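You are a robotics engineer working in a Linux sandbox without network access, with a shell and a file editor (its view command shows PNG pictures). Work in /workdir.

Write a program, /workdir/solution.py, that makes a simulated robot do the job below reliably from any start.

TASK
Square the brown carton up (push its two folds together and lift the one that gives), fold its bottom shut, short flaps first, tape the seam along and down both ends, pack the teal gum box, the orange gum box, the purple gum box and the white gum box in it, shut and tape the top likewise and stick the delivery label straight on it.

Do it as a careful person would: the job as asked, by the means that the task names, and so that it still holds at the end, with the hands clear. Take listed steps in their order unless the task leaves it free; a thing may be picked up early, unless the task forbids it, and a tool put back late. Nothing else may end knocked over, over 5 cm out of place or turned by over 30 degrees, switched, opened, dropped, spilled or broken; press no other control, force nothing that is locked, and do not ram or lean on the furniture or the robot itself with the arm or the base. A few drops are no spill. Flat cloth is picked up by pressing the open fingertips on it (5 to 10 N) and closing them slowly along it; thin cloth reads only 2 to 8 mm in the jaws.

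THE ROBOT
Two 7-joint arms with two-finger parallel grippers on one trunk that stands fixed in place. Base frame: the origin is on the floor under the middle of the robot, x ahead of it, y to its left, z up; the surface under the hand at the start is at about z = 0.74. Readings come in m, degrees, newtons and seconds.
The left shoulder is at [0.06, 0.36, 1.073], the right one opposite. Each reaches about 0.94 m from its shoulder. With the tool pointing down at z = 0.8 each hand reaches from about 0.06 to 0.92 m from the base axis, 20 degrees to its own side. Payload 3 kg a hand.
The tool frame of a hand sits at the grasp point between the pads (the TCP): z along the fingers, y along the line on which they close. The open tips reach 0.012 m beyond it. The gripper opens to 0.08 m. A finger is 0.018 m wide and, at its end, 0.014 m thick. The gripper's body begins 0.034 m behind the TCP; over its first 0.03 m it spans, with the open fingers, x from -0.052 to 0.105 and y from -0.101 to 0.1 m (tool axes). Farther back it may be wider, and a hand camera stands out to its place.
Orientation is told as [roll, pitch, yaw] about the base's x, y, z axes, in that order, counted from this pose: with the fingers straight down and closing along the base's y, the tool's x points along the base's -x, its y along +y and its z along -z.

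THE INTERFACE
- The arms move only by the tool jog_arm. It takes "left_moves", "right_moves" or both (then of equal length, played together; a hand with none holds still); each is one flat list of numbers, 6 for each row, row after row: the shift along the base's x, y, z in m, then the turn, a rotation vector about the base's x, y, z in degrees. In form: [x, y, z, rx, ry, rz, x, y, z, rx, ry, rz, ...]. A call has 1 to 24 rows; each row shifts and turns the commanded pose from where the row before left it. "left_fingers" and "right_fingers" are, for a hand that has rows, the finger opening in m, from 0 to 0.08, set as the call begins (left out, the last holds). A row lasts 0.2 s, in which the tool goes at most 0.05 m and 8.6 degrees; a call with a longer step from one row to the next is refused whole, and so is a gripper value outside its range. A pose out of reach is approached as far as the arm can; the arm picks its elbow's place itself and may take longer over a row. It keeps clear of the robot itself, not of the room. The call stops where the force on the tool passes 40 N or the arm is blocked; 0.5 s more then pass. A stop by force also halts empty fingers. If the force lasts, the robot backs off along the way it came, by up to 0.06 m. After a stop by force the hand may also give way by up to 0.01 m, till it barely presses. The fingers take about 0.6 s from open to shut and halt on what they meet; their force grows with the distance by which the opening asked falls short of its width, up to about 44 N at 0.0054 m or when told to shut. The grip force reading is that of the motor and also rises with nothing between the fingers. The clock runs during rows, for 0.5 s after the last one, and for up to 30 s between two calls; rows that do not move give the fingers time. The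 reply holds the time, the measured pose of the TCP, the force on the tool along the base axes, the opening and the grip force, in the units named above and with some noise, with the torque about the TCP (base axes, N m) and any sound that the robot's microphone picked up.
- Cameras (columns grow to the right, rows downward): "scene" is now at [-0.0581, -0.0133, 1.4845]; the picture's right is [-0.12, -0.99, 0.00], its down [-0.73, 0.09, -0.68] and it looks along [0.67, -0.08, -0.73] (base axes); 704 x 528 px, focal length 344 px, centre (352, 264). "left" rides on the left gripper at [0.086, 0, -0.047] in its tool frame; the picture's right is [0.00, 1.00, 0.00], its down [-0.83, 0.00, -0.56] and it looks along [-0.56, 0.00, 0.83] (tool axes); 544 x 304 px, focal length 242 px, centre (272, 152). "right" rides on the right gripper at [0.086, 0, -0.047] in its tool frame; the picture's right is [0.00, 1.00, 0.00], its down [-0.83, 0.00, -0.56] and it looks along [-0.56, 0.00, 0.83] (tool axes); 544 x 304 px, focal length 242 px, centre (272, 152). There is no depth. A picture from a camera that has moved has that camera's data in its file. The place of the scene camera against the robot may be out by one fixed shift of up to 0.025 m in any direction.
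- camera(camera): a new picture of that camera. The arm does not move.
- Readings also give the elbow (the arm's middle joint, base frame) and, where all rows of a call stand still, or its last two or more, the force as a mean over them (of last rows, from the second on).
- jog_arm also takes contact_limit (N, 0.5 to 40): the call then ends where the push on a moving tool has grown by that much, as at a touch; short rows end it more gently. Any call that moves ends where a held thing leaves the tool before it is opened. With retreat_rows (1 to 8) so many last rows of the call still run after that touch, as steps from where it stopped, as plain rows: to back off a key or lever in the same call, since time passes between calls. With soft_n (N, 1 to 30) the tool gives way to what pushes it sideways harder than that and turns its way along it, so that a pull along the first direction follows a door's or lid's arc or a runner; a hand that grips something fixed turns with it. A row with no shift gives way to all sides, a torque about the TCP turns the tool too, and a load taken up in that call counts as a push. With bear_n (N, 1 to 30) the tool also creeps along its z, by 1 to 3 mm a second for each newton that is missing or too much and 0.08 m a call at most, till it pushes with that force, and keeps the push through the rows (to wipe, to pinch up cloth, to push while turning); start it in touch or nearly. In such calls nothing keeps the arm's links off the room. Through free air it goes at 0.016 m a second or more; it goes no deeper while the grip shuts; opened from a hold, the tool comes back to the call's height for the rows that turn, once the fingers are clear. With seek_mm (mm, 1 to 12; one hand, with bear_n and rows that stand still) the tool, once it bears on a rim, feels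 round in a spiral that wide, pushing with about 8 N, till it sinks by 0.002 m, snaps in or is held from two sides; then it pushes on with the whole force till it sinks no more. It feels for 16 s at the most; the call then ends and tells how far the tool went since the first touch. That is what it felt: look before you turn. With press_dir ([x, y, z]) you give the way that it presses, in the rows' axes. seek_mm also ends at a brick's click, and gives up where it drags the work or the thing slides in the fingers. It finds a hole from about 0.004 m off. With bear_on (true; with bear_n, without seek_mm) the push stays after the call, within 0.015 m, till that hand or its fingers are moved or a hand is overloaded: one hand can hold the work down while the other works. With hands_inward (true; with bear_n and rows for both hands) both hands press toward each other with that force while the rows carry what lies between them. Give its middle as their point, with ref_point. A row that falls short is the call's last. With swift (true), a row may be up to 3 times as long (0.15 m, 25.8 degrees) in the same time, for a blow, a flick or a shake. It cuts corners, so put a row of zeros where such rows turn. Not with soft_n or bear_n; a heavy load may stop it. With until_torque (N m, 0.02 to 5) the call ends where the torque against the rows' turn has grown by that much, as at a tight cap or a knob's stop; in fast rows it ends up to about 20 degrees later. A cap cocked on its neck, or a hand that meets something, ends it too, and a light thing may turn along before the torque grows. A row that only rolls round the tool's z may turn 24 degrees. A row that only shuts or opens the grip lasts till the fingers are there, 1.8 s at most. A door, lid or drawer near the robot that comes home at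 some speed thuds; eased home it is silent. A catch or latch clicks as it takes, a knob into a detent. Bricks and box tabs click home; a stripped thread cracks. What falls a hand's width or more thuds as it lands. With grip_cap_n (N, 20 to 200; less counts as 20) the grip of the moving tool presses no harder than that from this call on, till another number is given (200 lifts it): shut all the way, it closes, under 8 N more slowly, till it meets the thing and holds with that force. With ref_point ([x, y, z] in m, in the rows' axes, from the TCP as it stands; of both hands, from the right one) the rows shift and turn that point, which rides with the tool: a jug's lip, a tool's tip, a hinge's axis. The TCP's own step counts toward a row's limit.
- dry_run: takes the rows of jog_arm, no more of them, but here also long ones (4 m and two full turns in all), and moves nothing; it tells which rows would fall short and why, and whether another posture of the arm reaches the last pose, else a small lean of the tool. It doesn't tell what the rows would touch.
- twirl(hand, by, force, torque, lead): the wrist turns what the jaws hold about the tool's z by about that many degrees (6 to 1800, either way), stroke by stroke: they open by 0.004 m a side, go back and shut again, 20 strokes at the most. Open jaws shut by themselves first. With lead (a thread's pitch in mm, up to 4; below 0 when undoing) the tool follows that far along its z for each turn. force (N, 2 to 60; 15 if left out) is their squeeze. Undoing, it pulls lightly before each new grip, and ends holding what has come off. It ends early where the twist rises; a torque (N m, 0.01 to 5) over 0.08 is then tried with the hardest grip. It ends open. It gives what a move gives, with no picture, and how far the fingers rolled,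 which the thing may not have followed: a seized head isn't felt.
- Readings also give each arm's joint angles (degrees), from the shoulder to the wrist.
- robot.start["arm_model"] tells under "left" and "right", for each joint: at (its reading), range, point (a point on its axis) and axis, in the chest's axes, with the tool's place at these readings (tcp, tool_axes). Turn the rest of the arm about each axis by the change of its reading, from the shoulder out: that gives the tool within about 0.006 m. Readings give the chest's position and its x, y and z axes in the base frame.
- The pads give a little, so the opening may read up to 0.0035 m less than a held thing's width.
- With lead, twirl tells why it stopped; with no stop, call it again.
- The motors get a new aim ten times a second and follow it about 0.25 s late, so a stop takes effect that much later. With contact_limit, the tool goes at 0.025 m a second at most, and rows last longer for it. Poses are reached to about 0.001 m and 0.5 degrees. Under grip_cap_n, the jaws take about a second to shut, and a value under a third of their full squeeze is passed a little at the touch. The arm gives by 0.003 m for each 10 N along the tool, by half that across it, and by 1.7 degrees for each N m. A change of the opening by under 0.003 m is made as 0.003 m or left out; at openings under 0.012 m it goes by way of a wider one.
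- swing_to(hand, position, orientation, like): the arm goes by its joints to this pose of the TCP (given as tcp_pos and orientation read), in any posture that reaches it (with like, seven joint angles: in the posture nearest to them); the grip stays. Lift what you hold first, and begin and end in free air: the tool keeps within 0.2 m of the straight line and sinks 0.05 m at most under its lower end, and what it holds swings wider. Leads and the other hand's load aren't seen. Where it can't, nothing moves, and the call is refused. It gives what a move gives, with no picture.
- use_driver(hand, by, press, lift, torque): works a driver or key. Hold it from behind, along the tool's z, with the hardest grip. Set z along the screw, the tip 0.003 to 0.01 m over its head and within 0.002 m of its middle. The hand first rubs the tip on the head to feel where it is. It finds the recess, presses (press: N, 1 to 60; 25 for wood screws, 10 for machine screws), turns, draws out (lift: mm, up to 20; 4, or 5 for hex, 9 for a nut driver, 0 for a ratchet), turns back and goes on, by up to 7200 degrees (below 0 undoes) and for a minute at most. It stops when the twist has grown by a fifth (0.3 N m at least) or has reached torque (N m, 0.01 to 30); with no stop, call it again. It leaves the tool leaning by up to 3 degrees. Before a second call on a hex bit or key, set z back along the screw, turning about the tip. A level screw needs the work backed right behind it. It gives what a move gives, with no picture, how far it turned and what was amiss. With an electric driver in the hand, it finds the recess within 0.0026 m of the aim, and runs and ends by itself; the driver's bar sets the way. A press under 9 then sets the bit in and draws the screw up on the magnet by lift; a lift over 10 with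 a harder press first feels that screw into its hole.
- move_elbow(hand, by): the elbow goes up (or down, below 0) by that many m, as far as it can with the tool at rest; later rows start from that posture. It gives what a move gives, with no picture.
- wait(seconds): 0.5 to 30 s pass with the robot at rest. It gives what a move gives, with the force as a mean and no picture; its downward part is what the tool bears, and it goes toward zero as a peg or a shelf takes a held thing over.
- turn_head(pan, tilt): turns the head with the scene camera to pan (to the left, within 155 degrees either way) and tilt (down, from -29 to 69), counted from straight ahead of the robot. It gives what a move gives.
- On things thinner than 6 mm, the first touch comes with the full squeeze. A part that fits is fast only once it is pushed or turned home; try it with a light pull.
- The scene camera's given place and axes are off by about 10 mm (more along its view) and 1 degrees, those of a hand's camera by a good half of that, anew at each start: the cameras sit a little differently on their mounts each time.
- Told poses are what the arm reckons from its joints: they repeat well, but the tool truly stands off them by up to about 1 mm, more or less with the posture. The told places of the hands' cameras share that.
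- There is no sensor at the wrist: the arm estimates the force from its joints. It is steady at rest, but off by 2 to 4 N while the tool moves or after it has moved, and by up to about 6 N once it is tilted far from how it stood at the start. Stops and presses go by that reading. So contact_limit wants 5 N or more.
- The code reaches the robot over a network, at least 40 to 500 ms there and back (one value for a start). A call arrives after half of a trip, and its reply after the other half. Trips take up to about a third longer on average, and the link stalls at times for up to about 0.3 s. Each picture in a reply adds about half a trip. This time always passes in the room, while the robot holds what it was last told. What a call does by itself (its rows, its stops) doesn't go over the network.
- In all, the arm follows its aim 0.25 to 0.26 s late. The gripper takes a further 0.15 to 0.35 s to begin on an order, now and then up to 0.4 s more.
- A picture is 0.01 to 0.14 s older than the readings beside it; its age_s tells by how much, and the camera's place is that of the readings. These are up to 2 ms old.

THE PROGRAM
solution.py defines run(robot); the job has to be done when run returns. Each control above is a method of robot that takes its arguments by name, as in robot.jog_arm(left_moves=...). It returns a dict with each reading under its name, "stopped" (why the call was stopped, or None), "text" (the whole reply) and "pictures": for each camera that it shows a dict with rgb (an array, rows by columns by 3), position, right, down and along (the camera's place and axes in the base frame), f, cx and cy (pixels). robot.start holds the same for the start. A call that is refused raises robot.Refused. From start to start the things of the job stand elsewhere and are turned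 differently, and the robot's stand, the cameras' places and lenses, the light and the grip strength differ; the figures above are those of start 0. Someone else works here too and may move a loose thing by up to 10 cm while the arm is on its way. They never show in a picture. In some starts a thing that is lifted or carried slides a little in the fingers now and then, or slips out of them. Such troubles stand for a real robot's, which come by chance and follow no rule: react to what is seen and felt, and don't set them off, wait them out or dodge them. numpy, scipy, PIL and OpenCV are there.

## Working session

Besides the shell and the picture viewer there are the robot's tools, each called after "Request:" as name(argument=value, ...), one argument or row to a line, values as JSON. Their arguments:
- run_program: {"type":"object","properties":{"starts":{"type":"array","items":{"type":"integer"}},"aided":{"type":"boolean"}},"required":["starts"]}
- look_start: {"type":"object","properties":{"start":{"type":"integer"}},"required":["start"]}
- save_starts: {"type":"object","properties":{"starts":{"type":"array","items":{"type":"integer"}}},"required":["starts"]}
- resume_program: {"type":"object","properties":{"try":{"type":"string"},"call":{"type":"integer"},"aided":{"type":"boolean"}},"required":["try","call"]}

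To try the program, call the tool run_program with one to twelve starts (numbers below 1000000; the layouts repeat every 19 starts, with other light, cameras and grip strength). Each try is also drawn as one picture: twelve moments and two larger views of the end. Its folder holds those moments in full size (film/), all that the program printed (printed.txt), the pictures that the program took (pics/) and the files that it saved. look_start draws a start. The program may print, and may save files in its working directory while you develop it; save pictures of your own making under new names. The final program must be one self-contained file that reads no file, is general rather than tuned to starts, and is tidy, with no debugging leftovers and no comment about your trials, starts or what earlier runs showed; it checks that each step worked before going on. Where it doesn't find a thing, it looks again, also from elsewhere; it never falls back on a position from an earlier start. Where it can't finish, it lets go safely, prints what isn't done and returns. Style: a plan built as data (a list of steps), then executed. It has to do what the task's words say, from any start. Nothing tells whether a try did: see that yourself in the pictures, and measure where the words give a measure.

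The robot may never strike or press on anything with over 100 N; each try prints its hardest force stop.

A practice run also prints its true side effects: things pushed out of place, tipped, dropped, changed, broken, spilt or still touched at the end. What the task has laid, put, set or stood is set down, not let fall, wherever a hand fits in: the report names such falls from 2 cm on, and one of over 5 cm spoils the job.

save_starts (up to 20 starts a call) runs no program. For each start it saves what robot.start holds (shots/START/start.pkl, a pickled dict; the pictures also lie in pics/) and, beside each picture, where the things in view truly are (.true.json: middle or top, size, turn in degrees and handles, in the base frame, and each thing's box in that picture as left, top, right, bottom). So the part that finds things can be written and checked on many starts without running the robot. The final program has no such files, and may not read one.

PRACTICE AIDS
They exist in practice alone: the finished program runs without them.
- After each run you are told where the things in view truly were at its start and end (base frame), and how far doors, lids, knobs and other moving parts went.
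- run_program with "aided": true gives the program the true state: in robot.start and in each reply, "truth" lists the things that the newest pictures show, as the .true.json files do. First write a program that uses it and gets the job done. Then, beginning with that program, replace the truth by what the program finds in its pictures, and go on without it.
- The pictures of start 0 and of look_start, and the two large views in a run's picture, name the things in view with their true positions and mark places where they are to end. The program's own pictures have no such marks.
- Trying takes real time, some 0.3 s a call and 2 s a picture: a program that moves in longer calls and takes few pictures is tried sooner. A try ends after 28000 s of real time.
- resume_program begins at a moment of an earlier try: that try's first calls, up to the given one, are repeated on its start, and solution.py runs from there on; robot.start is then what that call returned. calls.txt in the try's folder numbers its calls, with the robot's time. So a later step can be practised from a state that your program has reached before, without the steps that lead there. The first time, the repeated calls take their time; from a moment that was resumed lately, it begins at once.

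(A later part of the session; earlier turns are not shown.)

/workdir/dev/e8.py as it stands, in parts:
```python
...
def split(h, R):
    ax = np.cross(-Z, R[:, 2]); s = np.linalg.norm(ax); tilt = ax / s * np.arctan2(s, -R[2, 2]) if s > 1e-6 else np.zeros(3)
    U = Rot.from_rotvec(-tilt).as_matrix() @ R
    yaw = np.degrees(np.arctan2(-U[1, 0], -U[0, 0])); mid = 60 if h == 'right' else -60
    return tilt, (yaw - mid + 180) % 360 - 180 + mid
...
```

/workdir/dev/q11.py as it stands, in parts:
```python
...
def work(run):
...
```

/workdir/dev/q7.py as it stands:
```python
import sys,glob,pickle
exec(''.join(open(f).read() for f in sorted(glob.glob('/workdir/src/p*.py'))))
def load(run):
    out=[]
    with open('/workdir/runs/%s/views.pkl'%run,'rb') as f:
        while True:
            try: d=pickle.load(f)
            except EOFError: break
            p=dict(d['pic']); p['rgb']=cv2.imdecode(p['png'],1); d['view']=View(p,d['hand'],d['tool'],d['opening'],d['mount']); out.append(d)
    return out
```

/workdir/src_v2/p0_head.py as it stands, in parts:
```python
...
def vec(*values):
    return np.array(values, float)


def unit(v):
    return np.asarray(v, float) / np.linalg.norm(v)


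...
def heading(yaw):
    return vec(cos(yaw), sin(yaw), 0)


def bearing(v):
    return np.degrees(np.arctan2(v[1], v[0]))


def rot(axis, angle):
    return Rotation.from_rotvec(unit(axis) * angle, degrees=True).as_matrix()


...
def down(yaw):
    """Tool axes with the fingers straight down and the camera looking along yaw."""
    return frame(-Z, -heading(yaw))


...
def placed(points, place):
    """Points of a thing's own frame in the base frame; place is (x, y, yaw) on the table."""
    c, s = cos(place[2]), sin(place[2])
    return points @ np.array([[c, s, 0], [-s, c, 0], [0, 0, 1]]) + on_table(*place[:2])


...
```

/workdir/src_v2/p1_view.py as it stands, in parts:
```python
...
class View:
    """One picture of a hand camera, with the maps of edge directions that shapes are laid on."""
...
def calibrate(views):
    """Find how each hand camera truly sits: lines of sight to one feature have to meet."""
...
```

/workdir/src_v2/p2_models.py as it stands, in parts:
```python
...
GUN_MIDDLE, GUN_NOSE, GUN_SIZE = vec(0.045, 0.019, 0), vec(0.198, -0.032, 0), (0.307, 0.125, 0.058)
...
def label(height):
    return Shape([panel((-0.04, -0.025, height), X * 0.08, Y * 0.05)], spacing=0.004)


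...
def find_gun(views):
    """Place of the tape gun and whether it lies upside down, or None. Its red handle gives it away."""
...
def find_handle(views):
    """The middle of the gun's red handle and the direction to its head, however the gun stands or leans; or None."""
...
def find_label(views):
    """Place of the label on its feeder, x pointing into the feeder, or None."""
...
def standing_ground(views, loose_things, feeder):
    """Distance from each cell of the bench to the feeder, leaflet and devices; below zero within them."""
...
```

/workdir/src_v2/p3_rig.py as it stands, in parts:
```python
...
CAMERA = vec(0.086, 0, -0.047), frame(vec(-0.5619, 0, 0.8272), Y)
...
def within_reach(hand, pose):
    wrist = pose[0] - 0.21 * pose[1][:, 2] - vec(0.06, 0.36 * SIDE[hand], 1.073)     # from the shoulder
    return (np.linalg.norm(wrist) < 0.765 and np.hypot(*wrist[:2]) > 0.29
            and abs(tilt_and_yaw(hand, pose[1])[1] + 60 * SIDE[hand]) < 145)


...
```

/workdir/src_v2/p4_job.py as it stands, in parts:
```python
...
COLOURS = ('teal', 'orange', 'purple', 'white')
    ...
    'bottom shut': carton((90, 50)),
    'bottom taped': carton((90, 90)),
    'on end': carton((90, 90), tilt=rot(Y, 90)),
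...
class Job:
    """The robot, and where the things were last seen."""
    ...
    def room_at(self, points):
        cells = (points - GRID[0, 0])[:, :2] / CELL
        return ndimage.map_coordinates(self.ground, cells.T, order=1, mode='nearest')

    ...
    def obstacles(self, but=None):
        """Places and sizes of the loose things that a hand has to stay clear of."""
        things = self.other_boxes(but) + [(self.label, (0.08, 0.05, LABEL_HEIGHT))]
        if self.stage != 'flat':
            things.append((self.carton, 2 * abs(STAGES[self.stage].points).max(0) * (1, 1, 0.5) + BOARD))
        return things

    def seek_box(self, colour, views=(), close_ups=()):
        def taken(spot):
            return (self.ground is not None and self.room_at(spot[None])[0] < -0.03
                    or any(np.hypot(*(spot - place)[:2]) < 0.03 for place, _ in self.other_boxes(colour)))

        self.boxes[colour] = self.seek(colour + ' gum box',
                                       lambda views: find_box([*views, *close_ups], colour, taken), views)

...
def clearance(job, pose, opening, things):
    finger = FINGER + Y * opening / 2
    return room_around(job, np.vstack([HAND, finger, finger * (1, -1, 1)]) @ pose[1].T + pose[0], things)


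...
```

View /workdir/v/m1.png

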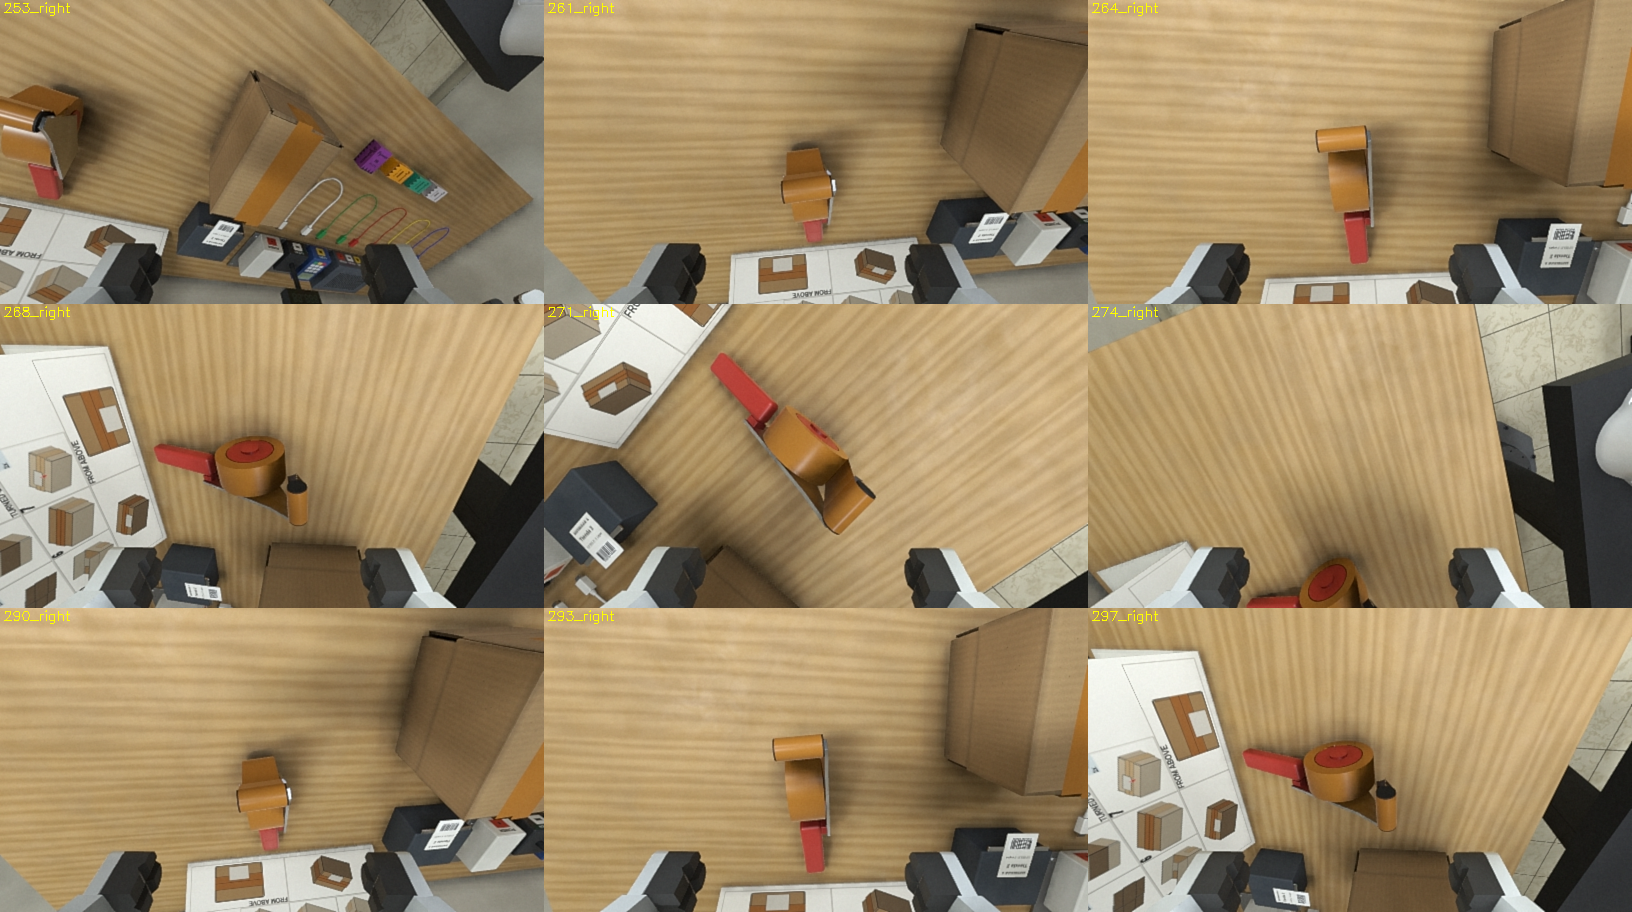

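```bash
cd /workdir; cat dev/q8.py; cat runs/062_start54/pics/261_right.json; cat src/p0_head.py; sed -n 1,110p src/p1_view.py; cat dev/build.py; cat dev/x10.py
```

```text
exec(open('q7.py').read())
import os
from multiprocessing import Pool
def loadn(run,n):
    out=[]
    with open('/workdir/runs/%s/views.pkl'%run,'rb') as f:
        while len(out)<n:
            try: d=pickle.load(f)
            except EOFError: break
            out.append(d)
    return out
def mk(d,mount=None):
    p=dict(d['pic']); p['rgb']=cv2.imdecode(p['png'],1); return View(p,d['hand'],d['tool'],d['opening'],d['mount'] if mount is None else mount)
def rim(views,colour,place,size):
    ins,outs=[],[]
    for v in views:
        hull=cv2.convexHull(np.int32(v.pixels(placed(corners((-.5,.5),(-.5,.5),(0,1))*size,place))))
        m=np.zeros(v.clear.shape,np.uint8); cv2.fillConvexPoly(m,hull,1)
        d=ndimage.distance_transform_edt(1-m); ring=(d>2)&(d<7)
        ins.append((v.colours[colour]*m).sum()/max(1,(m*v.clear).sum())); outs.append(v.colours[colour][ring].sum()/max(1,v.clear[ring].sum()))
    return np.mean(ins),np.mean(outs)
def work(run):
    D=loadn(run,8); st=pickle.load(open('/workdir/runs/%s/state_1.pkl'%run,'rb')); out=[]
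    V=[mk(d,st['mounts'][d['hand']]) for d in D]
    for colour in COLOURS:
        true=st['boxes'][colour][0]
        for n in (2,4,8) if colour=='white' else (2,):
            for k,spot in enumerate(blobs(V[:n],colour,.036,.045)[:5]):
                near=best_views(V[:n],spot+Z*.036)
                if not near: continue
                for j,size in enumerate(BOX_RESTS):
                    place,match=gum_box(size).search(near,vec(*spot[:2],0),.025,90,.005)
                    top=placed(patch((-.4,.4),(-.4,.4),1)*size,place)
                    out.append((run,colour,n,k,j,len(near),float(match),float(coverage(near,colour,top)),*rim(near,colour,place,size),np.hypot(*(place-true)[:2]),place))
    return out
if __name__=='__main__':
    runs=[r for r in sorted(os.listdir('/workdir/runs')) if r[:3] in ('056','060')]
    with Pool(2) as p: R=sum(p.map(work,runs),[])
    pickle.dump(R,open('/tmp/boxstats.pkl','wb'))
{"position": [0.4004, -0.3206, 1.0797], "right": [-0.0049, 0.9935, 0.1144], "down": [0.8329, -0.0593, 0.5504], "along": [0.5535, 0.0979, -0.8271], "f": 242.3, "cx": 272.0, "cy": 152.0, "age_s": 0.07}"""Make up a carton, pack four gum boxes in it, tape it and label it."""
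import re
from collections import namedtuple
from contextlib import suppress
from functools import partial
from itertools import combinations, product
from operator import itemgetter

import cv2
import numpy as np
from scipy import ndimage
from scipy.optimize import least_squares, minimize
from scipy.spatial.transform import Rotation

TABLE = 0.74
X, Y, Z = np.eye(3)
HANDS = ('left', 'right')
SIDE = {'left': 1, 'right': -1}
OTHER = {'left': 'right', 'right': 'left'}


class Trouble(Exception):
    """A step did not have the effect that it should have."""


# ---------------------------------------------------------------- geometry
# A pose is a pair (point, axes). Angles are in degrees, lengths in m.

def vec(*values):
    return np.array(values, float)


def unit(v):
    return np.asarray(v, float) / np.linalg.norm(v)


def cos(angle):
    return np.cos(np.radians(angle))


def sin(angle):
    return np.sin(np.radians(angle))


def wrap(angle, period=360):
    return (angle + period / 2) % period - period / 2


def heading(yaw):
    return vec(cos(yaw), sin(yaw), 0)


def bearing(v):
    return np.degrees(np.arctan2(v[1], v[0]))


def rot(axis, angle):
    return Rotation.from_rotvec(unit(axis) * angle, degrees=True).as_matrix()


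def frame(z, x):
    z = unit(z)
    x = unit(x - z * (x @ z))
    return np.column_stack([x, np.cross(z, x), z])


def down(yaw):
    """Tool axes with the fingers straight down and the camera looking along yaw."""
    return frame(-Z, -heading(yaw))


def lean(out, angle):
    """Tool axes with the camera on the side `out` and the wrist leaning that way."""
    return frame(-Z * cos(angle) - out * sin(angle), out)


def at(point, axes, x=0.0, y=0.0, z=0.012):
    """The pose that brings the tool's point (x, y, z), a fingertip by default, to `point`."""
    return point - axes @ vec(x, y, z), axes


def shifted(pose, by):
    return pose[0] + by, pose[1]


def raised(pose, height):
    return shifted(pose, Z * height)


def at_height(pose, height):
    return vec(*pose[0][:2], TABLE + height), pose[1]


def drawn_back(pose, distance):
    return shifted(pose, -distance * pose[1][:, 2])


def turned(pose, pivot, turn, new_pivot):
    return new_pivot + turn @ (pose[0] - pivot), turn @ pose[1]


def stepped(pose, rows):
    """The poses to which rows of shifts and turns lead."""
    poses = []
    for row in rows:
        pose = pose[0] + row[:3], Rotation.from_rotvec(row[3:], degrees=True).as_matrix() @ pose[1]
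        poses.append(pose)
    return poses


def on_table(x, y):
    return vec(x, y, TABLE)


def corners(xs, ys, zs):
    return np.array(list(product(xs, ys, zs)), float)


def placed(points, place):
    """Points of a thing's own frame in the base frame; place is (x, y, yaw) on the table."""
    c, s = cos(place[2]), sin(place[2])
    return points @ np.array([[c, s, 0], [-s, c, 0], [0, 0, 1]]) + on_table(*place[:2])


def unplaced(points, place):
    return (points - on_table(*place[:2])) @ rot(Z, place[2])


def bearings(place):
    """The middle of a place, the direction along it and the direction to the left of that."""
    return on_table(*place[:2]), heading(place[2]), heading(place[2] + 90)


def close_to(place, other, distance, angle):
    return np.hypot(*(place[:2] - other[:2])) < distance and abs(wrap(place[2] - other[2])) < angle


# ---------------------------------------------------------------- pictures

CELL = 0.004
GRID = np.stack(np.meshgrid(np.arange(0.2, 1.05, CELL), np.arange(-0.8, 0.8, CELL), TABLE, indexing='ij'), -1)[:, :, 0]


def colour_masks(rgb, clear):
    """Sort the pixels by colour, taken against the bench and carton, which fill most of a picture."""
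    light = np.log(cv2.GaussianBlur(rgb.astype(np.float32), (0, 0), 1) + 8)
    red, blue = light[..., 0] - light[..., 1], light[..., 2] - light[..., 1]
    brown = (clear > 0) & (red > 0.08) & (blue < -0.15)
    brown = brown if brown.mean() > 0.1 else clear > 0
    red, blue, level = (a - np.median(a[brown]) for a in (red, blue, light.mean(2)))
    grey = (blue > 0.18) & (abs(red + 0.24) < 0.2)
    masks = {'teal': (red < -0.55) & (blue < 0.45), 'orange': blue < -0.48, 'purple': (blue > 0.7) & (red > 0.15),
             'white': grey & (level > 0.15), 'dark': grey & (level < -0.1), 'foreign': (blue > 0.18) | (abs(red) > 0.4),
             'red': (red + 1.5 * blue.clip(0, 0.3) > 0.45) & (blue < 0.6), 'tape': (blue < -0.14) & (red > 0.05)}
    return {name: mask * clear for name, mask in masks.items()}


class View:
    """One picture of a hand camera, with the maps of edge directions that shapes are laid on."""

    def __init__(self, picture, hand, tool, opening, mount):
        self.hand = hand
        self.rgb = np.asarray(picture['rgb'], np.uint8)
        self.f = picture['f']
        self.middle = vec(picture['cx'] - 0.5, picture['cy'] - 0.5)
        told = np.column_stack([picture[k] for k in ('right', 'down', 'along')])
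        self.told = np.asarray(picture['position'], float), Rotation.from_matrix(told).as_matrix()
        self.correct(mount)
        self.clear = np.ones(self.rgb.shape[:2], np.float32)
        for side in (1, -1):
            finger = np.vstack([corners((-0.012, 0.012), (-0.002, 0.018), (0.014,)),
                                corners((-0.014, 0.014), (-0.002, 0.032), (-0.025,))])
            finger = (finger + Y * opening / 2) * (1, side, 1) @ tool[1].T + tool[0]
            cv2.fillConvexPoly(self.clear, cv2.convexHull(np.int32(self.pixels(finger))), 0)
        self.colours = colour_masks(self.rgb, self.clear)
        light = cv2.GaussianBlur(np.log(self.rgb.astype(np.float32) + 25), (0, 0), 0.8)
        gx, gy = cv2.Sobel(light, cv2.CV_32F, 1, 0), cv2.Sobel(light, cv2.CV_32F, 0, 1)
        tensor = np.dstack([(gx * gx - gy * gy).sum(2), (2 * gx * gy).sum(2), (gx * gx + gy * gy).sum(2)])
        grain = np.median(tensor[..., 2])
        broad, sharp = (cv2.GaussianBlur(tensor, (0, 0), blur) for blur in (1.2, 0.7))
        broad = broad[..., :2] / (broad[..., 2:] + 3 * grain) * self.clear[..., None]
        sharp = sharp[..., :2] / np.sqrt(sharp[..., 2:] + 3 * grain) * self.clear[..., None]
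        self.edges = {'coarse': cv2.GaussianBlur(broad, (0, 0), 2.5), 'plain': broad,
                      'fine': sharp / (np.sqrt(grain) * 8 + np.linalg.norm(sharp, axis=2, keepdims=True))}

    def correct(self, mount):
        """Apply the shift and turn by which the camera sits off its told place."""
        eye, axes = self.told
        self.eye = eye + axes @ mount[:3]
        self.axes = axes @ Rotation.from_rotvec(mount[3:]).as_matrix()

    def pixels(self, points):
        local = (points - self.eye) @ self.axes
        return self.middle + self.f * local[..., :2] / np.maximum(local[..., 2:], 1e-3)

    def rays(self, pixels):
        local = np.column_stack([(pixels - self.middle) / self.f, np.ones(len(pixels))])
        return local @ self.axes.T / np.linalg.norm(local, axis=1, keepdims=True)

    def sample(self, image, points):
        """Values of an image at a 2D array of points; zero outside the picture."""
        where = np.float32(self.pixels(points))
        return cv2.remap(image, where[..., 0], where[..., 1], cv2.INTER_LINEAR)

    def silhouette(self, place, size):
        """The pixels that a block of this size covers when it stands at this place."""
        outline = self.pixels(placed(corners((-0.5, 0.5), (-0.5, 0.5), (0, 1)) * size, place))
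        return cv2.fillConvexPoly(np.zeros(self.clear.shape, np.uint8), cv2.convexHull(np.int32(outline)), 1) > 0

    def agreement(self, points, tangents, detail):
        """How well the picture's edges run along the tangents at these points, from -1 to 1."""
        found = self.sample(self.edges[detail], points)
        dx, dy = np.moveaxis(self.pixels(points + 0.001 * tangents) - self.pixels(points), -1, 0)
        return (found[..., 0] * (dy * dy - dx * dx) - found[..., 1] * 2 * dx * dy) / (dx * dx + dy * dy + 1e-9)


def share(views, colour, points):
    """For each point, the share of the views that show this colour there; nan where none sees it."""
    points = np.array(points, ndmin=3)
    seen = sum(view.sample(view.clear, points) for view in views)
    hits = sum(view.sample(view.colours[colour], points) for view in views)
    return np.where(seen > 0.5, hits / np.maximum(seen, 0.5), np.nan)


def coverage(views, colour, points):
    """How much of a patch shows this colour; zero if it is mostly out of sight."""
    found = share(views, colour, points)
    return np.nanmean(found) if np.isnan(found).mean() < 0.6 else 0.0


def blobs(views, colour, height, width):
    """Middles of patches of about this width and colour that lie at this height, best first."""
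    found = share(views, colour, GRID + Z * height)
    inner = ndimage.uniform_filter(np.nan_to_num(found), round(0.8 * width / CELL))
    outer = ndimage.uniform_filter(np.nan_to_num(found, nan=0.5), round(2.5 * width / CELL))
    score = ndimage.gaussian_filter(inner - outer, 2)
    peaks = (score == ndimage.maximum_filter(score, 15)) & (score > 0.15)
    return GRID[peaks][np.argsort(-score[peaks])]


def calibrate(views):
    """Find how each hand camera truly sits: lines of sight to one feature have to meet."""
    sift = cv2.SIFT_create(contrastThreshold=0.02)
    features = []
    for view in views:
"""build.py final | dev [first last [run_dir]] [extra.py]"""
import sys,glob,zlib,base64
src=''.join(open(f).read() for f in sorted(glob.glob('/workdir/src/p*.py')))
a=[x for x in sys.argv[1:] if not x.endswith('.py')]
if a[0]!='final':
    first,last=(int(a[1]),int(a[2])) if len(a)>1 else (0,99); res=None
    if len(a)>3:
        import pickle; raw=open('/workdir/runs/%s/state_%d.pkl'%(a[3],first),'rb').read(); res=base64.b64encode(zlib.compress(raw)).decode(); print('resume at call',pickle.loads(raw)['calls'])
    src+='\nFIRST, LAST, RESUME = %d, %d, %r\n'%(first,last,res)+open('/workdir/dev/dbg.py').read()
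    for x in sys.argv[1:]:
        if x.endswith('.py'): src+=open('/workdir/dev/'+x).read()
open('/workdir/solution.py','w').write(src); compile(src,'solution.py','exec'); print(len(src.split('\n')),'lines')
def act(job):
    rig = job.rig; DONE.append(1)
    middle, along, across = bearings(job.work)
    def truth(tag):
        rig.look('left'); rig.look('right'); t = DBG.truth['red tape gun']; log('GUN', tag, t['centre'], t['yaw'], t['tilt'], 'away', job.gun_away)
    truth('home')
    for slide in (0, 1):
        take_gun(job)
        pose = at(middle + Z * 0.09 - across * 0.3, frame(across, rot(across, -10) @ Z), *ROLLER)
        rig.fly({'right': pose})
        if slide:
            rig.move({'right': rig.aim['right']}, jaws=0.027, rest=1); rig.grip('right', 0.0)
        return_gun(job); truth(slide)
DONE = []
PLAN[:] = [PLAN0[0], Step('x', act, lambda job: bool(DONE))]; PLAN0.append(PLAN[1])
```

```bash
cd /workdir/dev; cat > q12.py <<'EOF'
exec(open('q7.py').read())
import json
def fromrun(run,names,opening=0.08,mounts=None):
    V=[]
    for n in names:
        b='/workdir/runs/%s/pics/%s'%(run,n); p=json.load(open(b+'.json')); p['rgb']=cv2.imread(b+'.png')[...,::-1].copy()
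        told=Rotation.from_matrix(np.column_stack([p[k] for k in ('right','down','along')])).as_matrix()
        axes=told@np.column_stack([vec(0,1,0),vec(-.8272,0,-.5619),vec(-.5619,0,.8272)]).T
        tool=vec(*p['position'])-axes@CAMERA[0],axes; h=n.split('_')[1]
        V.append(View(p,h,tool,opening,np.zeros(6) if mounts is None else mounts[h]))
    return V
def names(run):
    import os
    return sorted((f[:-4] for f in os.listdir('/workdir/runs/%s/pics'%run) if f.endswith('png') and not f.startswith('000')),key=lambda n:int(n.split('_')[0]))
if __name__=='__main__':
  for run in ('062_start54','062_start55'):
    N=names(run); mounts=calibrate(fromrun(run,N[:8]))
    eyes={n:json.load(open('/workdir/runs/%s/pics/%s.json'%(run,n)))['position'] for n in N}
    firsts=[i for i,n in enumerate(N) if n.endswith('right') and np.linalg.norm(np.subtract(eyes[n],eyes[N[1]]))<.003 and i>8]
    for i in firsts:
        sel=N[i-1:i+13]
        if np.linalg.norm(np.subtract(eyes[sel[7]],eyes[N[7]]))>.01: continue
        V=fromrun(run,sel,mounts=mounts); g=find_gun(V); h=find_handle(V)
        print(run,sel[0],'gun',None if g is None else (np.round(g[0],3),g[1]),'handle',None if h is None else (np.round(h[0],3),np.round(h[1],2)),flush=True)
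EOF
time python3 q12.py
```

```text
062_start54 260_left gun None handle (array([ 0.778, -0.283,  0.77 ]), array([-0.95,  0.04,  0.3 ]))
062_start54 289_left gun None handle (array([ 0.778, -0.286,  0.771]), array([-0.95,  0.  ,  0.31]))
062_start54 324_left gun None handle (array([ 0.783, -0.285,  0.77 ]), array([-0.95,  0.  ,  0.32]))
062_start54 358_left gun None handle (array([ 0.787, -0.284,  0.77 ]), array([-0.95,  0.02,  0.32]))
062_start54 387_left gun None handle (array([ 0.787, -0.284,  0.769]), array([-0.95,  0.02,  0.3 ]))
062_start54 417_left gun None handle (array([ 0.788, -0.286,  0.768]), array([-0.95, -0.04,  0.32]))
062_start54 447_left gun None handle (array([ 0.787, -0.283,  0.77 ]), array([-0.95,  0.04,  0.31]))
062_start54 477_left gun None handle (array([ 0.788, -0.284,  0.769]), array([-0.95,  0.03,  0.3 ]))
062_start54 676_left gun None handle (array([ 0.743, -0.211,  0.779]), array([-0.48, -0.81,  0.34]))
062_start54 756_left gun None handle (array([ 0.744, -0.209,  0.777]), array([-0.48, -0.81,  0.34]))
062_start55 245_left gun None handle (array([ 0.788, -0.267,  0.774]), array([-0.87, -0.35,  0.36]))
062_start55 277_left gun None handle (array([ 0.791, -0.263,  0.772]), array([-0.86, -0.36,  0.36]))
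062_start55 312_left gun None handle (array([ 0.789, -0.262,  0.774]), array([-0.86, -0.38,  0.34]))
062_start55 346_left gun None handle (array([ 0.788, -0.258,  0.775]), array([-0.85, -0.39,  0.34]))
062_start55 379_left gun None handle (array([ 0.789, -0.252,  0.773]), array([-0.84, -0.42,  0.35]))
062_start55 413_left gun None handle (array([ 0.787, -0.246,  0.772]), array([-0.83, -0.45,  0.32]))
062_start55 443_left gun None handle (array([ 0.787, -0.246,  0.772]), array([-0.82, -0.46,  0.33]))
062_start55 477_left gun None handle (array([ 0.709, -0.254,  0.77 ]), array([-0.87, -0.32,  0.36]))
real	1m22.588s
user	1m23.383s
sys	0m0.620s
```

```bash
cd /workdir/dev; cat dbg.py; cat > q13.py <<'EOF'
"""End views of a batch: far/near tape checks and the label."""
import sys,glob,os,cv2,numpy as np
b=sys.argv[1]; ims=[]
for r in sorted(glob.glob('/workdir/runs/%s_*'%b)):
    f=cv2.imread(r+'/film.png'); im=f[600:1000,640:1280]; im=cv2.resize(im,None,fx=.62,fy=.62,interpolation=cv2.INTER_AREA)
    last=sorted((x for x in os.listdir(r+'/pics') if x.endswith('left.png')),key=lambda n:int(n.split('_')[0]))[-1]
    im=cv2.imread(r+'/pics/'+last)[::-1,::-1][:,72:472].copy()
    cv2.putText(im,r[-8:],(3,14),0,.5,(0,255,255),1); ims.append(im)
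while len(ims)%4: ims.append(ims[0]*0)
cv2.imwrite('/workdir/v/m.png',np.vstack([np.hstack(ims[i:i+4]) for i in range(0,len(ims),4)]))
EOF
python3 q13.py 062
```

```text
# ================= development add-on (never in the final program)
import pickle, time, traceback, zlib, base64
np.set_printoptions(precision=1, suppress=True, linewidth=200)
class DBG: calls = 0; truth = {}; tag = ''; t = 0; job = None; fmax = 0; last = []
def log(*a):
    with open('log.txt', 'a') as f: print('%d|%.0f' % (DBG.calls, DBG.t), *a, file=f)
class Spy:
    def __init__(s, r): s.r = r; s.start = r.start; s.Refused = r.Refused
    def __getattr__(s, n):
        def f(**k):
            DBG.calls += 1
            try: r = getattr(s.r, n)(**k)
            except s.Refused as e: log('REFUSED', n, str(e)[:200]); raise
            DBG.t = r.get('time', DBG.t)
            if n == 'camera':
                DBG.last = r.get('truth') or []
                for t in DBG.last:
                    o = DBG.truth.get(t['name'])
                    if o and ('gum' in t['name'] or 'gun' in t['name']) and 'centre' in t:
                        d = np.subtract(t['centre'], o['centre']) * 1e3
                        if np.linalg.norm(d) > 3 and t['centre'][2] < .775 and o['centre'][2] < .775 and (np.linalg.norm(d) < 130 or t['tilt'] or np.hypot(*(SLOTS[:, :2] - t['centre'][:2]).T).min() > .006): log('   moved', t['name'], d, '->', t['centre'], t['yaw'], t['tilt'])
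                    if 'gun' in t['name'] and t['centre'][2] > .8:
                        P, A = DBG.job.rig.pose('right'); log('   gun in hand', (np.array(t['centre']) - P) @ A * 1e3, (np.array(t['handles'][0]) - P) @ A * 1e3, t['tilt'])
                    DBG.truth[t['name']] = t
            else:
                for l in r['text'].split('\n'):
                    if 'out of reach' in l or 'sound' in l: log('  !', l[:160])
                if r.get('stopped'): log('  stop:', r['stopped'][:90])
                with open('trace.txt', 'a') as g:
                    print(DBG.calls, '%.0f' % DBG.t, n[:3], *['| %s %s F%s T%s w%.1f g%.0f j6=%d' % (h[0], np.int32(np.round(np.array(r[h + '_tcp_pos']) * 1e3)).tolist(), np.int32(np.round(r[h + '_contact_force'])).tolist(), np.round(r[h + '_wrist_torque'], 1).tolist(), r[h + '_opening'] * 1e3, r[h + '_grasp_force'], r[h + '_joint angles'][5]) for h in HANDS], file=g)
                for h in HANDS:
                    if np.linalg.norm(r[h + '_contact_force']) > 30: log('  force', h, np.round(r[h + '_contact_force']))
            return r
        return f
_look = Rig.look
def look(s, hand):
    v = _look(s, hand)
    pic = dict(png=cv2.imencode('.png', v.rgb)[1], f=v.f, cx=v.middle[0] + .5, cy=v.middle[1] + .5, position=v.told[0], right=v.told[1][:, 0], down=v.told[1][:, 1], along=v.told[1][:, 2])
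    with open('views.pkl', 'ab') as f: pickle.dump(dict(call=DBG.calls, tag=DBG.tag, pic=pic, hand=hand, tool=s.pose(hand), opening=s.opening(hand), mount=s.mounts[hand], truth=DBG.last, carton=DBG.job.carton), f)
    return v
Rig.look = look
def tline():
    s = []
    for n, t in DBG.truth.items():
        if n == 'brown carton': s.append('C%s y%s t%s' % (t.get('centre'), t.get('yaw'), t.get('tilt')))
        elif 'carton' in n and 'now' in t and (abs(t['now']) > 2): s.append('%s=%.0f' % (''.join(w[0] for w in n.split()[2:]), t['now']))
    return ' '.join(sorted(s))
_search = Shape.search
FITS = []
def search(s, views, near, reach, turn, stride=0.008):
    r = _search(s, views, near, reach, turn, stride); FITS.append((next((k for k, v in STAGES.items() if v is s), None), reach, r)); return r
Shape.search = search
_sight = Job.sight
def sight(s, *st):
    FITS.clear()
    try: return _sight(s, *st)
    finally:
        log('   sight', *['%s%s %.2f %s' % (n, '*' * (re > .05), m, np.round(p * (1e3, 1e3, 1), 1).tolist() if n == s.stage else '') for n, re, (p, m) in FITS[:6] if n], '|', tline())
Job.sight = sight
_seek = Job.seek
def seek(s, what, find, views=()):
    m = s.rig.moves; r = _seek(s, what, find, views)
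    if find is not find_handle and (what != 'carton' or s.ground is None):
        p = r[0] if isinstance(r, tuple) else r; t = next((t for n, t in DBG.truth.items() if n == what or n in ('red ' + what, 'delivery ' + what, 'brown ' + what)), None); e = ''
        if t and 'centre' in t:
            c = placed(vec(-.045, -.0186, 0), (*t['centre'][:2], t['yaw'])) if 'gun' in what else t['centre']
            e = 'err %s tilt %s' % (vec((p[0] - c[0]) * 1e3, (p[1] - c[1]) * 1e3, wrap(p[2] - t['yaw'], 90)), t.get('tilt'))
        log('   seek', what, np.round(p * (1e3, 1e3, 1)).astype(int).tolist(), e, 'SCAN' * (m != s.rig.moves), r[1] if isinstance(r, tuple) and r[1] and r[1] != BOX_RESTS[0] else '')
    return r
Job.seek = seek
_fg = find_gun
def find_gun(views):
    r = _fg(views)
    if r and DBG.job.ground is not None: log('   gun at', np.round(r[0] * (1e3, 1e3, 1)).astype(int).tolist(), r[1], len(views))
    return r
_lgf = lay_gun_flat
def lay_gun_flat(job, middle, way):
    t = DBG.truth.get('red tape gun', {}); log('   DROP handle', np.round(middle * 1e3), np.round(way * 100), t.get('handles'), t.get('yaw'), t.get('tilt')); _lgf(job, middle, way)
_init = Job.__init__
KEYS = ('stage', 'carton', 'boxes', 'packed', 'gun', 'gun_home', 'label', 'ground', 'work')
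def init(s, robot):
    _init(s, robot); DBG.job = s
    if RESUME:
        st = pickle.loads(zlib.decompress(base64.b64decode(RESUME))); s.rig.mounts = st.pop('mounts'); DBG.calls = st.pop('calls'); s.__dict__.update(st)
Job.__init__ = init
_carry = carry_out
def carry_out(job, step):
    k = PLAN0.index(step); DBG.tag = k
    st = {n: v for n, v in job.__dict__.items() if n not in ('rig', 'views', 'viewed_at')}; st.update(mounts=job.rig.mounts, calls=DBG.calls)
    pickle.dump(st, open('state_%d.pkl' % k, 'wb')); log('== %d %s' % (k, step.name))
    def act(job):
        try: step.act(job)
        except Exception as e: log('TROUBLE', e, '' if isinstance(e, Trouble) else traceback.format_exc()); raise
    return _carry(job, step._replace(act=act))
PLAN0 = list(PLAN); PLAN[:] = PLAN[FIRST:LAST]
_run = run
def run(robot):
    t0 = time.process_time()
    try: _run(Spy(robot))
    except Exception: log(traceback.format_exc()); print('CRASH')
    log('END cpu %.0f' % (time.process_time() - t0))
    for n, t in DBG.truth.items():
        if 'gum' in n or 'label' in n or 'tape' in n: log('   ', n, {k: v for k, v in t.items() if k not in ('name', 'box', 'size')})
_cov = coverage
def coverage(views, colour, points):
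    r = _cov(views, colour, points)
    if colour == 'tape' and len(points) < 100: DBG.cov.append(r)
    return r
DBG.cov = []
_it = is_taped
def is_taped(*a):
    DBG.cov = []; r = _it(*a)
    if DBG.cov: log('   TAPE', np.round(np.array(DBG.cov) * 100).astype(int).tolist())
    return r
```

View /workdir/v/m.png

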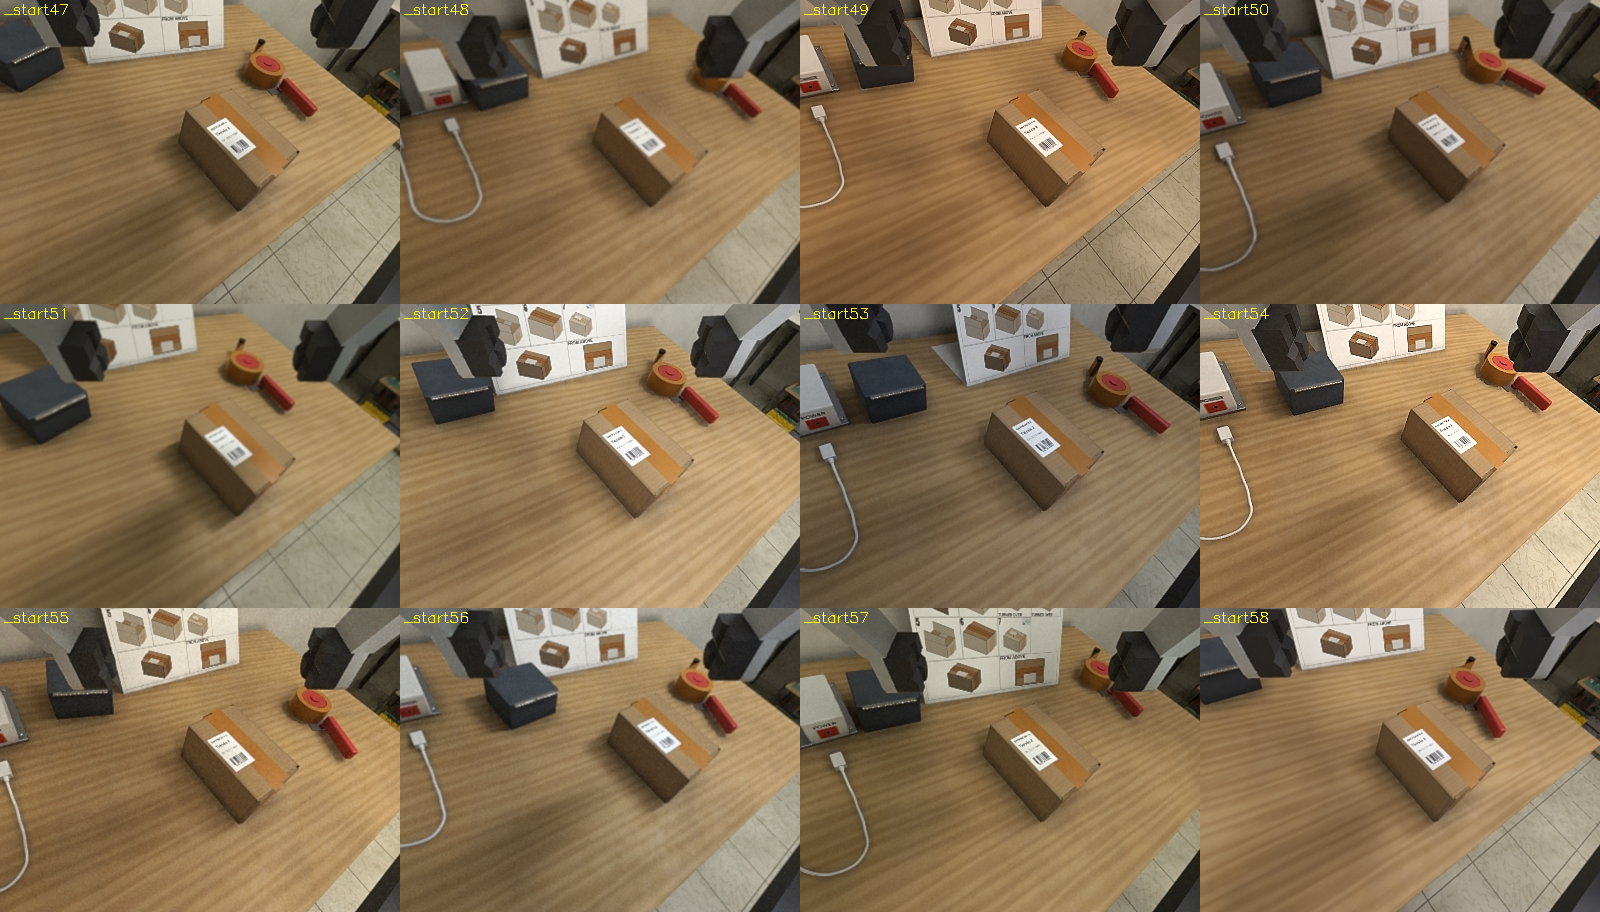

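```bash
cd /workdir/dev; cat > q14.py <<'EOF'
"""Rebuild the survey of a final-build run offline -> state pickle."""
exec(open('q12.py').read().split("if __name__")[0])
class FakeRig:
    moves=0
def state(run):
    N=names(run); mounts=calibrate(fromrun(run,N[:8])); V=fromrun(run,N[:8],mounts=mounts)
    job=Job.__new__(Job); job.stage='flat'; job.boxes={}; job.packed={}; job.carried=None; job.ground=None; job.work=vec(.53,0,5); job.gun_away=False
    job.gun_home,_=find_gun(V); job.label=find_label(V)
    for c in COLOURS: job.seek_box(c,V)
    job.work[0]=np.clip(job.label[0]-.235,.515,.53)
    gun=vec(*placed(GUN_MIDDLE,job.gun_home)[:2],job.gun_home[2]),GUN_SIZE
    job.ground=standing_ground(V,[gun,*job.boxes.values()],job.label)
    job.carton=job.work.copy(); job.mounts=mounts
    return job,N
if __name__=='__main__':
  for run,mid,way,first in (('062_start54',vec(.778,-.283,.77),vec(-.95,.04,.3),'260_left'),('062_start55',vec(.788,-.267,.774),vec(-.87,-.35,.36),'245_left')):
    job,N=state(run); job.stage='bottom taped'; job.gun_away=True
    i=N.index(first); V=fromrun(run,N[i:i+14],mounts=job.mounts)
    for c in COLOURS: job.boxes.pop(c)
    for c in COLOURS: job.seek_box(c,V)
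    pickle.dump(job.__dict__,open('/workdir/runs/%s/state_off.pkl'%run,'wb'))
    print(run,job.gun_home,job.label,{c:np.round(b[0],2) for c,b in job.boxes.items()})
    print(' edge of the back things at y=-.28:',[x for x in np.arange(.6,1,.004) if job.room_at(vec(x,-.28,0)[None])[0]<0][:1])
    yaw=bearing(way); grip=mid-Z*.006
    for turn in (0,180):
        for tilt in (-25,-10,0):
            pose=grip,rot(heading(yaw+90),tilt)@down(yaw+turn); print('  handle',turn,tilt,within_reach('right',pose),round(clearance(job,pose,.08,job.obstacles()),3))
        up=unit(np.cross(way,heading(yaw+90))); roll=mid+way*.125-up*.028
        pose=roll+Z*.035,down(yaw+turn); print('  roll',turn,np.round(roll,3),within_reach('right',pose),round(clearance(job,pose,.08,job.obstacles()),3))
EOF
time python3 q14.py; grep -n "" ../runs/062_start54/calls.txt | sed -n 205,232p | tr '\n' ';'; echo; grep -n "" ../runs/062_start55/calls.txt | sed -n 195,240p | tr '\n' ';'
```

```text
062_start54 [  0.6129576   -0.55630493 355.73893587] [ 0.76976191  0.04249583 -1.25174989] {'teal': array([ 0.46,  0.49, 89.3 ]), 'orange': array([ 0.46,  0.39, 90.87]), 'purple': array([ 0.46,  0.29, -0.17]), 'white': array([  0.46,   0.59, -90.19])}
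 edge of the back things at y=-.28: [np.float64(0.8800000000000002)]
  handle 0 -25 False -0.054
  handle 0 -10 False -0.033
  handle 0 0 True -0.015
  roll 0 [ 0.651 -0.278  0.781] True 0.116
  handle 180 -25 False 0.016
  handle 180 -10 False 0.036
  handle 180 0 True 0.049
  roll 180 [ 0.651 -0.278  0.781] True 0.116
062_start55 [  0.50197816  -0.45733674 338.07309452] [  0.79674674   0.11256486 -13.29091399] {'teal': array([ 0.46,  0.59, 89.67]), 'orange': array([ 0.46,  0.49, 90.15]), 'purple': array([ 0.46,  0.29, -0.37]), 'white': array([  0.46,   0.39, -88.43])}
 edge of the back things at y=-.28: [np.float64(0.8280000000000002)]
  handle 0 -25 False -0.125
  handle 0 -10 False -0.105
  handle 0 0 True -0.088
  roll 0 [ 0.67  -0.314  0.793] True 0.058
  handle 180 -25 False -0.083
  handle 180 -10 False -0.049
  handle 180 0 True -0.029
  roll 180 [ 0.67  -0.314  0.793] True 0.104
205:205 471.7 s jog_arm;206:206 474.5 s jog_arm;207:207 476.7 s jog_arm;208:208 478.3 s jog_arm;209:209 480.6 s jog_arm;210:210 481.6 s jog_arm;211:211 483.1 s jog_arm;212:212 487.7 s jog_arm;213:213 489.7 s swing_to;214:214 490.0 s camera;215:215 490.5 s camera;216:216 495.5 s jog_arm;217:217 495.8 s camera;218:218 496.3 s camera;219:219 501.1 s jog_arm;220:220 502.9 s swing_to;221:221 505.0 s jog_arm;222:222 505.3 s camera;223:223 505.8 s camera;224:224 508.5 s jog_arm;225:225 508.8 s camera;226:226 509.3 s camera;227:227 515.4 s jog_arm;228:228 515.6 s camera;229:229 516.1 s camera;230:230 522.5 s jog_arm;231:231 522.8 s camera;232:232 523.2 s camera;
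195:195 444.7 s jog_arm;196:196 445.7 s jog_arm;197:197 447.5 s jog_arm;198:198 452.1 s jog_arm;199:199 453.7 s swing_to;200:200 454.0 s camera;201:201 454.4 s camera;202:202 459.4 s jog_arm;203:203 459.7 s camera;204:204 460.1 s camera;205:205 464.9 s jog_arm;206:206 466.7 s swing_to;207:207 468.9 s jog_arm;208:208 469.2 s camera;209:209 469.6 s camera;210:210 472.0 s jog_arm;211:211 472.3 s camera;212:212 472.8 s camera;213:213 477.4 s jog_arm;214:214 477.7 s camera;215:215 478.1 s camera;216:216 484.0 s jog_arm;217:217 484.3 s camera;218:218 484.7 s camera;219:219 492.4 s jog_arm;220:220 492.7 s camera;221:221 493.1 s camera;222:222 500.8 s jog_arm;223:223 501.1 s camera;224:224 501.6 s camera;225:225 507.7 s jog_arm;226:226 507.9 s camera;227:227 508.4 s camera;228:228 515.8 s jog_arm;229:229 520.0 s jog_arm;230:230 522.0 s jog_arm;231:231 523.7 s jog_arm;232:232 525.3 s jog_arm;233:233 526.9 s jog_arm;234:234 528.4 s jog_arm;235:235 531.0 s jog_arm;236:236 534.4 s jog_arm;237:237 536.6 s jog_arm;238:238 536.9 s camera;239:239 537.4 s camera;240:240 539.7 s jog_arm;
real	0m18.536s
user	0m19.448s
sys	0m0.311s
```

```bash
cd /workdir/runs; grep -A6 "DROP handle" */log.txt | grep -E "DROP|gun at|stop|TROUBLE" | cut -c1-190 | tail -50; cat ../dev/x5.py; cat ../dev/ed.py
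```

```text
056_start21/log.txt:200|424    DROP handle [735. -57. 825.] [-96. -28.  -8.] [[0.741, -0.058, 0.833]] -165.0 62
056_start21/log.txt:234|489    DROP handle [733. -70. 818.] [-98. -18.   8.] [[0.742, -0.067, 0.826]] -168.0 90
056_start21/log.txt:267|555    DROP handle [ 732. -100.  781.] [-92.   4.  38.] [[0.746, -0.096, 0.772]] -172.0 90
056_start21/log.txt:300|623    DROP handle [ 689. -164.  770.] [-93.  -7.  36.] [[0.69, -0.156, 0.772]] -179.0 90
056_start21/log.txt-309|650   stop: stopped in row 20 (right hand): the force on the tool changed by as much as was asked; the
056_start21/log.txt-317|664    gun at [530, -280, 295] True 2
056_start21/log.txt-343|725    gun at [510, -257, 303] False 2
056_start21/log.txt-351|743   stop: stopped in row 6 (right hand): the held thing left the tool; the commanded pose is now the
056_start21/log.txt-351|743 TROUBLE stopped in row 6 (right hand): the held thing left the tool; the commanded pose is now the measured one
056_start35/log.txt:417|946    DROP handle [567. -14. 854.] [-97.  23.  -6.] [[0.573, -0.013, 0.869]] 166.0 0
056_start35/log.txt-421|957   stop: stopped in row 13 (right hand): the force on the tool changed by as much as was asked; the
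056_start35/log.txt-421|957 TROUBLE the fingers met something on the way down
056_start35/log.txt:458|1035    DROP handle [565. -13. 855.] [-98.  18.  -8.] [[0.573, -0.013, 0.869]] 166.0 0
056_start35/log.txt-462|1047   stop: stopped in row 12 (right hand): the force on the tool changed by as much as was asked; the
056_start35/log.txt-462|1047 TROUBLE the fingers met something on the way down
056_start35/log.txt:498|1131    DROP handle [568. -14. 855.] [-97.  23. -10.] [[0.573, -0.013, 0.869]] 166.0 0
056_start35/log.txt-506|1156   stop: stopped in row 4 (right hand): the held thing left the tool; the commanded pose is now the
056_start35/log.txt-506|1156 TROUBLE stopped in row 4 (right hand): the held thing left the tool; the commanded pose is now the measured one
060_start38/log.txt:481|1087    DROP handle [ 721. -262.  805.] [-99.  -5.  12.] [[0.727, -0.261, 0.802]] 173.0 90
060_start38/log.txt-490|1114   stop: stopped in row 18 (right hand): the force on the tool changed by as much as was asked; the
060_start38/log.txt-498|1128    gun at [510, -275, 296] True 2
060_start38/log.txt-524|1193    gun at [508, -257, 301] False 2
060_start38/log.txt-532|1212   stop: stopped in row 7 (right hand): the held thing left the tool; the commanded pose is now the
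060_start38/log.txt-532|1212 TROUBLE stopped in row 7 (right hand): the held thing left the tool; the commanded pose is now the measured one
def droptest(job):
    rig = job.rig; job.tested = True
    rng = np.random.default_rng(int(abs(job.label[0]) * 1e6) % 100000); height = ON_LEGS if job.stage == 'bottom shut' else UPRIGHT
    for k in range(NDROPS):
        try:
            take_gun(job)
            middle, along, across = bearings(job.carton); top = middle + Z * (height + BOARD / 2)
            gun = lambda s, z, tilt: at(top - along * s + Z * z, frame(across, rot(across, -tilt) @ Z), *ROLLER)
            goal = shifted(gun(-0.1, -0.02, -4), -across * 0.24)
            path = flight('right', rig.aim['right'], goal, ROLLER) + [shifted(gun(-0.135, -0.048, -4), -across * 0.12)]
            n = int(rng.integers(2, 7)); log('DROP', k, n)
            rig.move({'right': path[:n]}, 0.049, 8.5)
            rig.move({'right': flight('right', path[n - 1], path[n], ROLLER)[1]}, 0.049, 8.5, jaws=0.08, rest=3)
        except Trouble as e: log('TROUBLE', e)
        rig.let_go()
        for attempt in range(3):
            try:
                job.sight(job.stage)
                recover_gun(job); job.sight(job.stage)
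                if not close_to(job.carton, job.work, 0.025, 7):
                    log('DROP recentre'); centre_carton(job, height)
                log('DROP recovered'); break
            except (Trouble, rig.robot.Refused) as e:
                log('TROUBLE', e); rig.let_go()
        else: return
NDROPS = 4
PLAN.append(Step('drop test', droptest, lambda job: hasattr(job, 'tested'))); PLAN0.append(PLAN[-1])
PLAN.append(PLAN0[8]); PLAN.append(PLAN0[9])
def sub(f,a,b):
    f='/workdir/src/'+f; p=open(f).read(); assert p.count(a)==1,(f,a,p.count(a)); open(f,'w').write(p.replace(a,b))
def fn(f,name,new):
    """replace the top-level def/class or method `name` by new text"""
    import re
    f='/workdir/src/'+f; p=open(f).read()
    m=re.search(r'^( *)(def|class) %s\b'%name,p,re.M); ind=m.group(1)
    e=re.search(r'\n\n+(?= {0,%d}[^ \n])|\n+\Z'%len(ind),p[m.end():]); end=m.end()+e.start()
    open(f,'w').write(p[:m.start()]+new.strip('\n')+p[end:] if new.strip() else p[:m.start()]+p[m.end()+e.end():])
```

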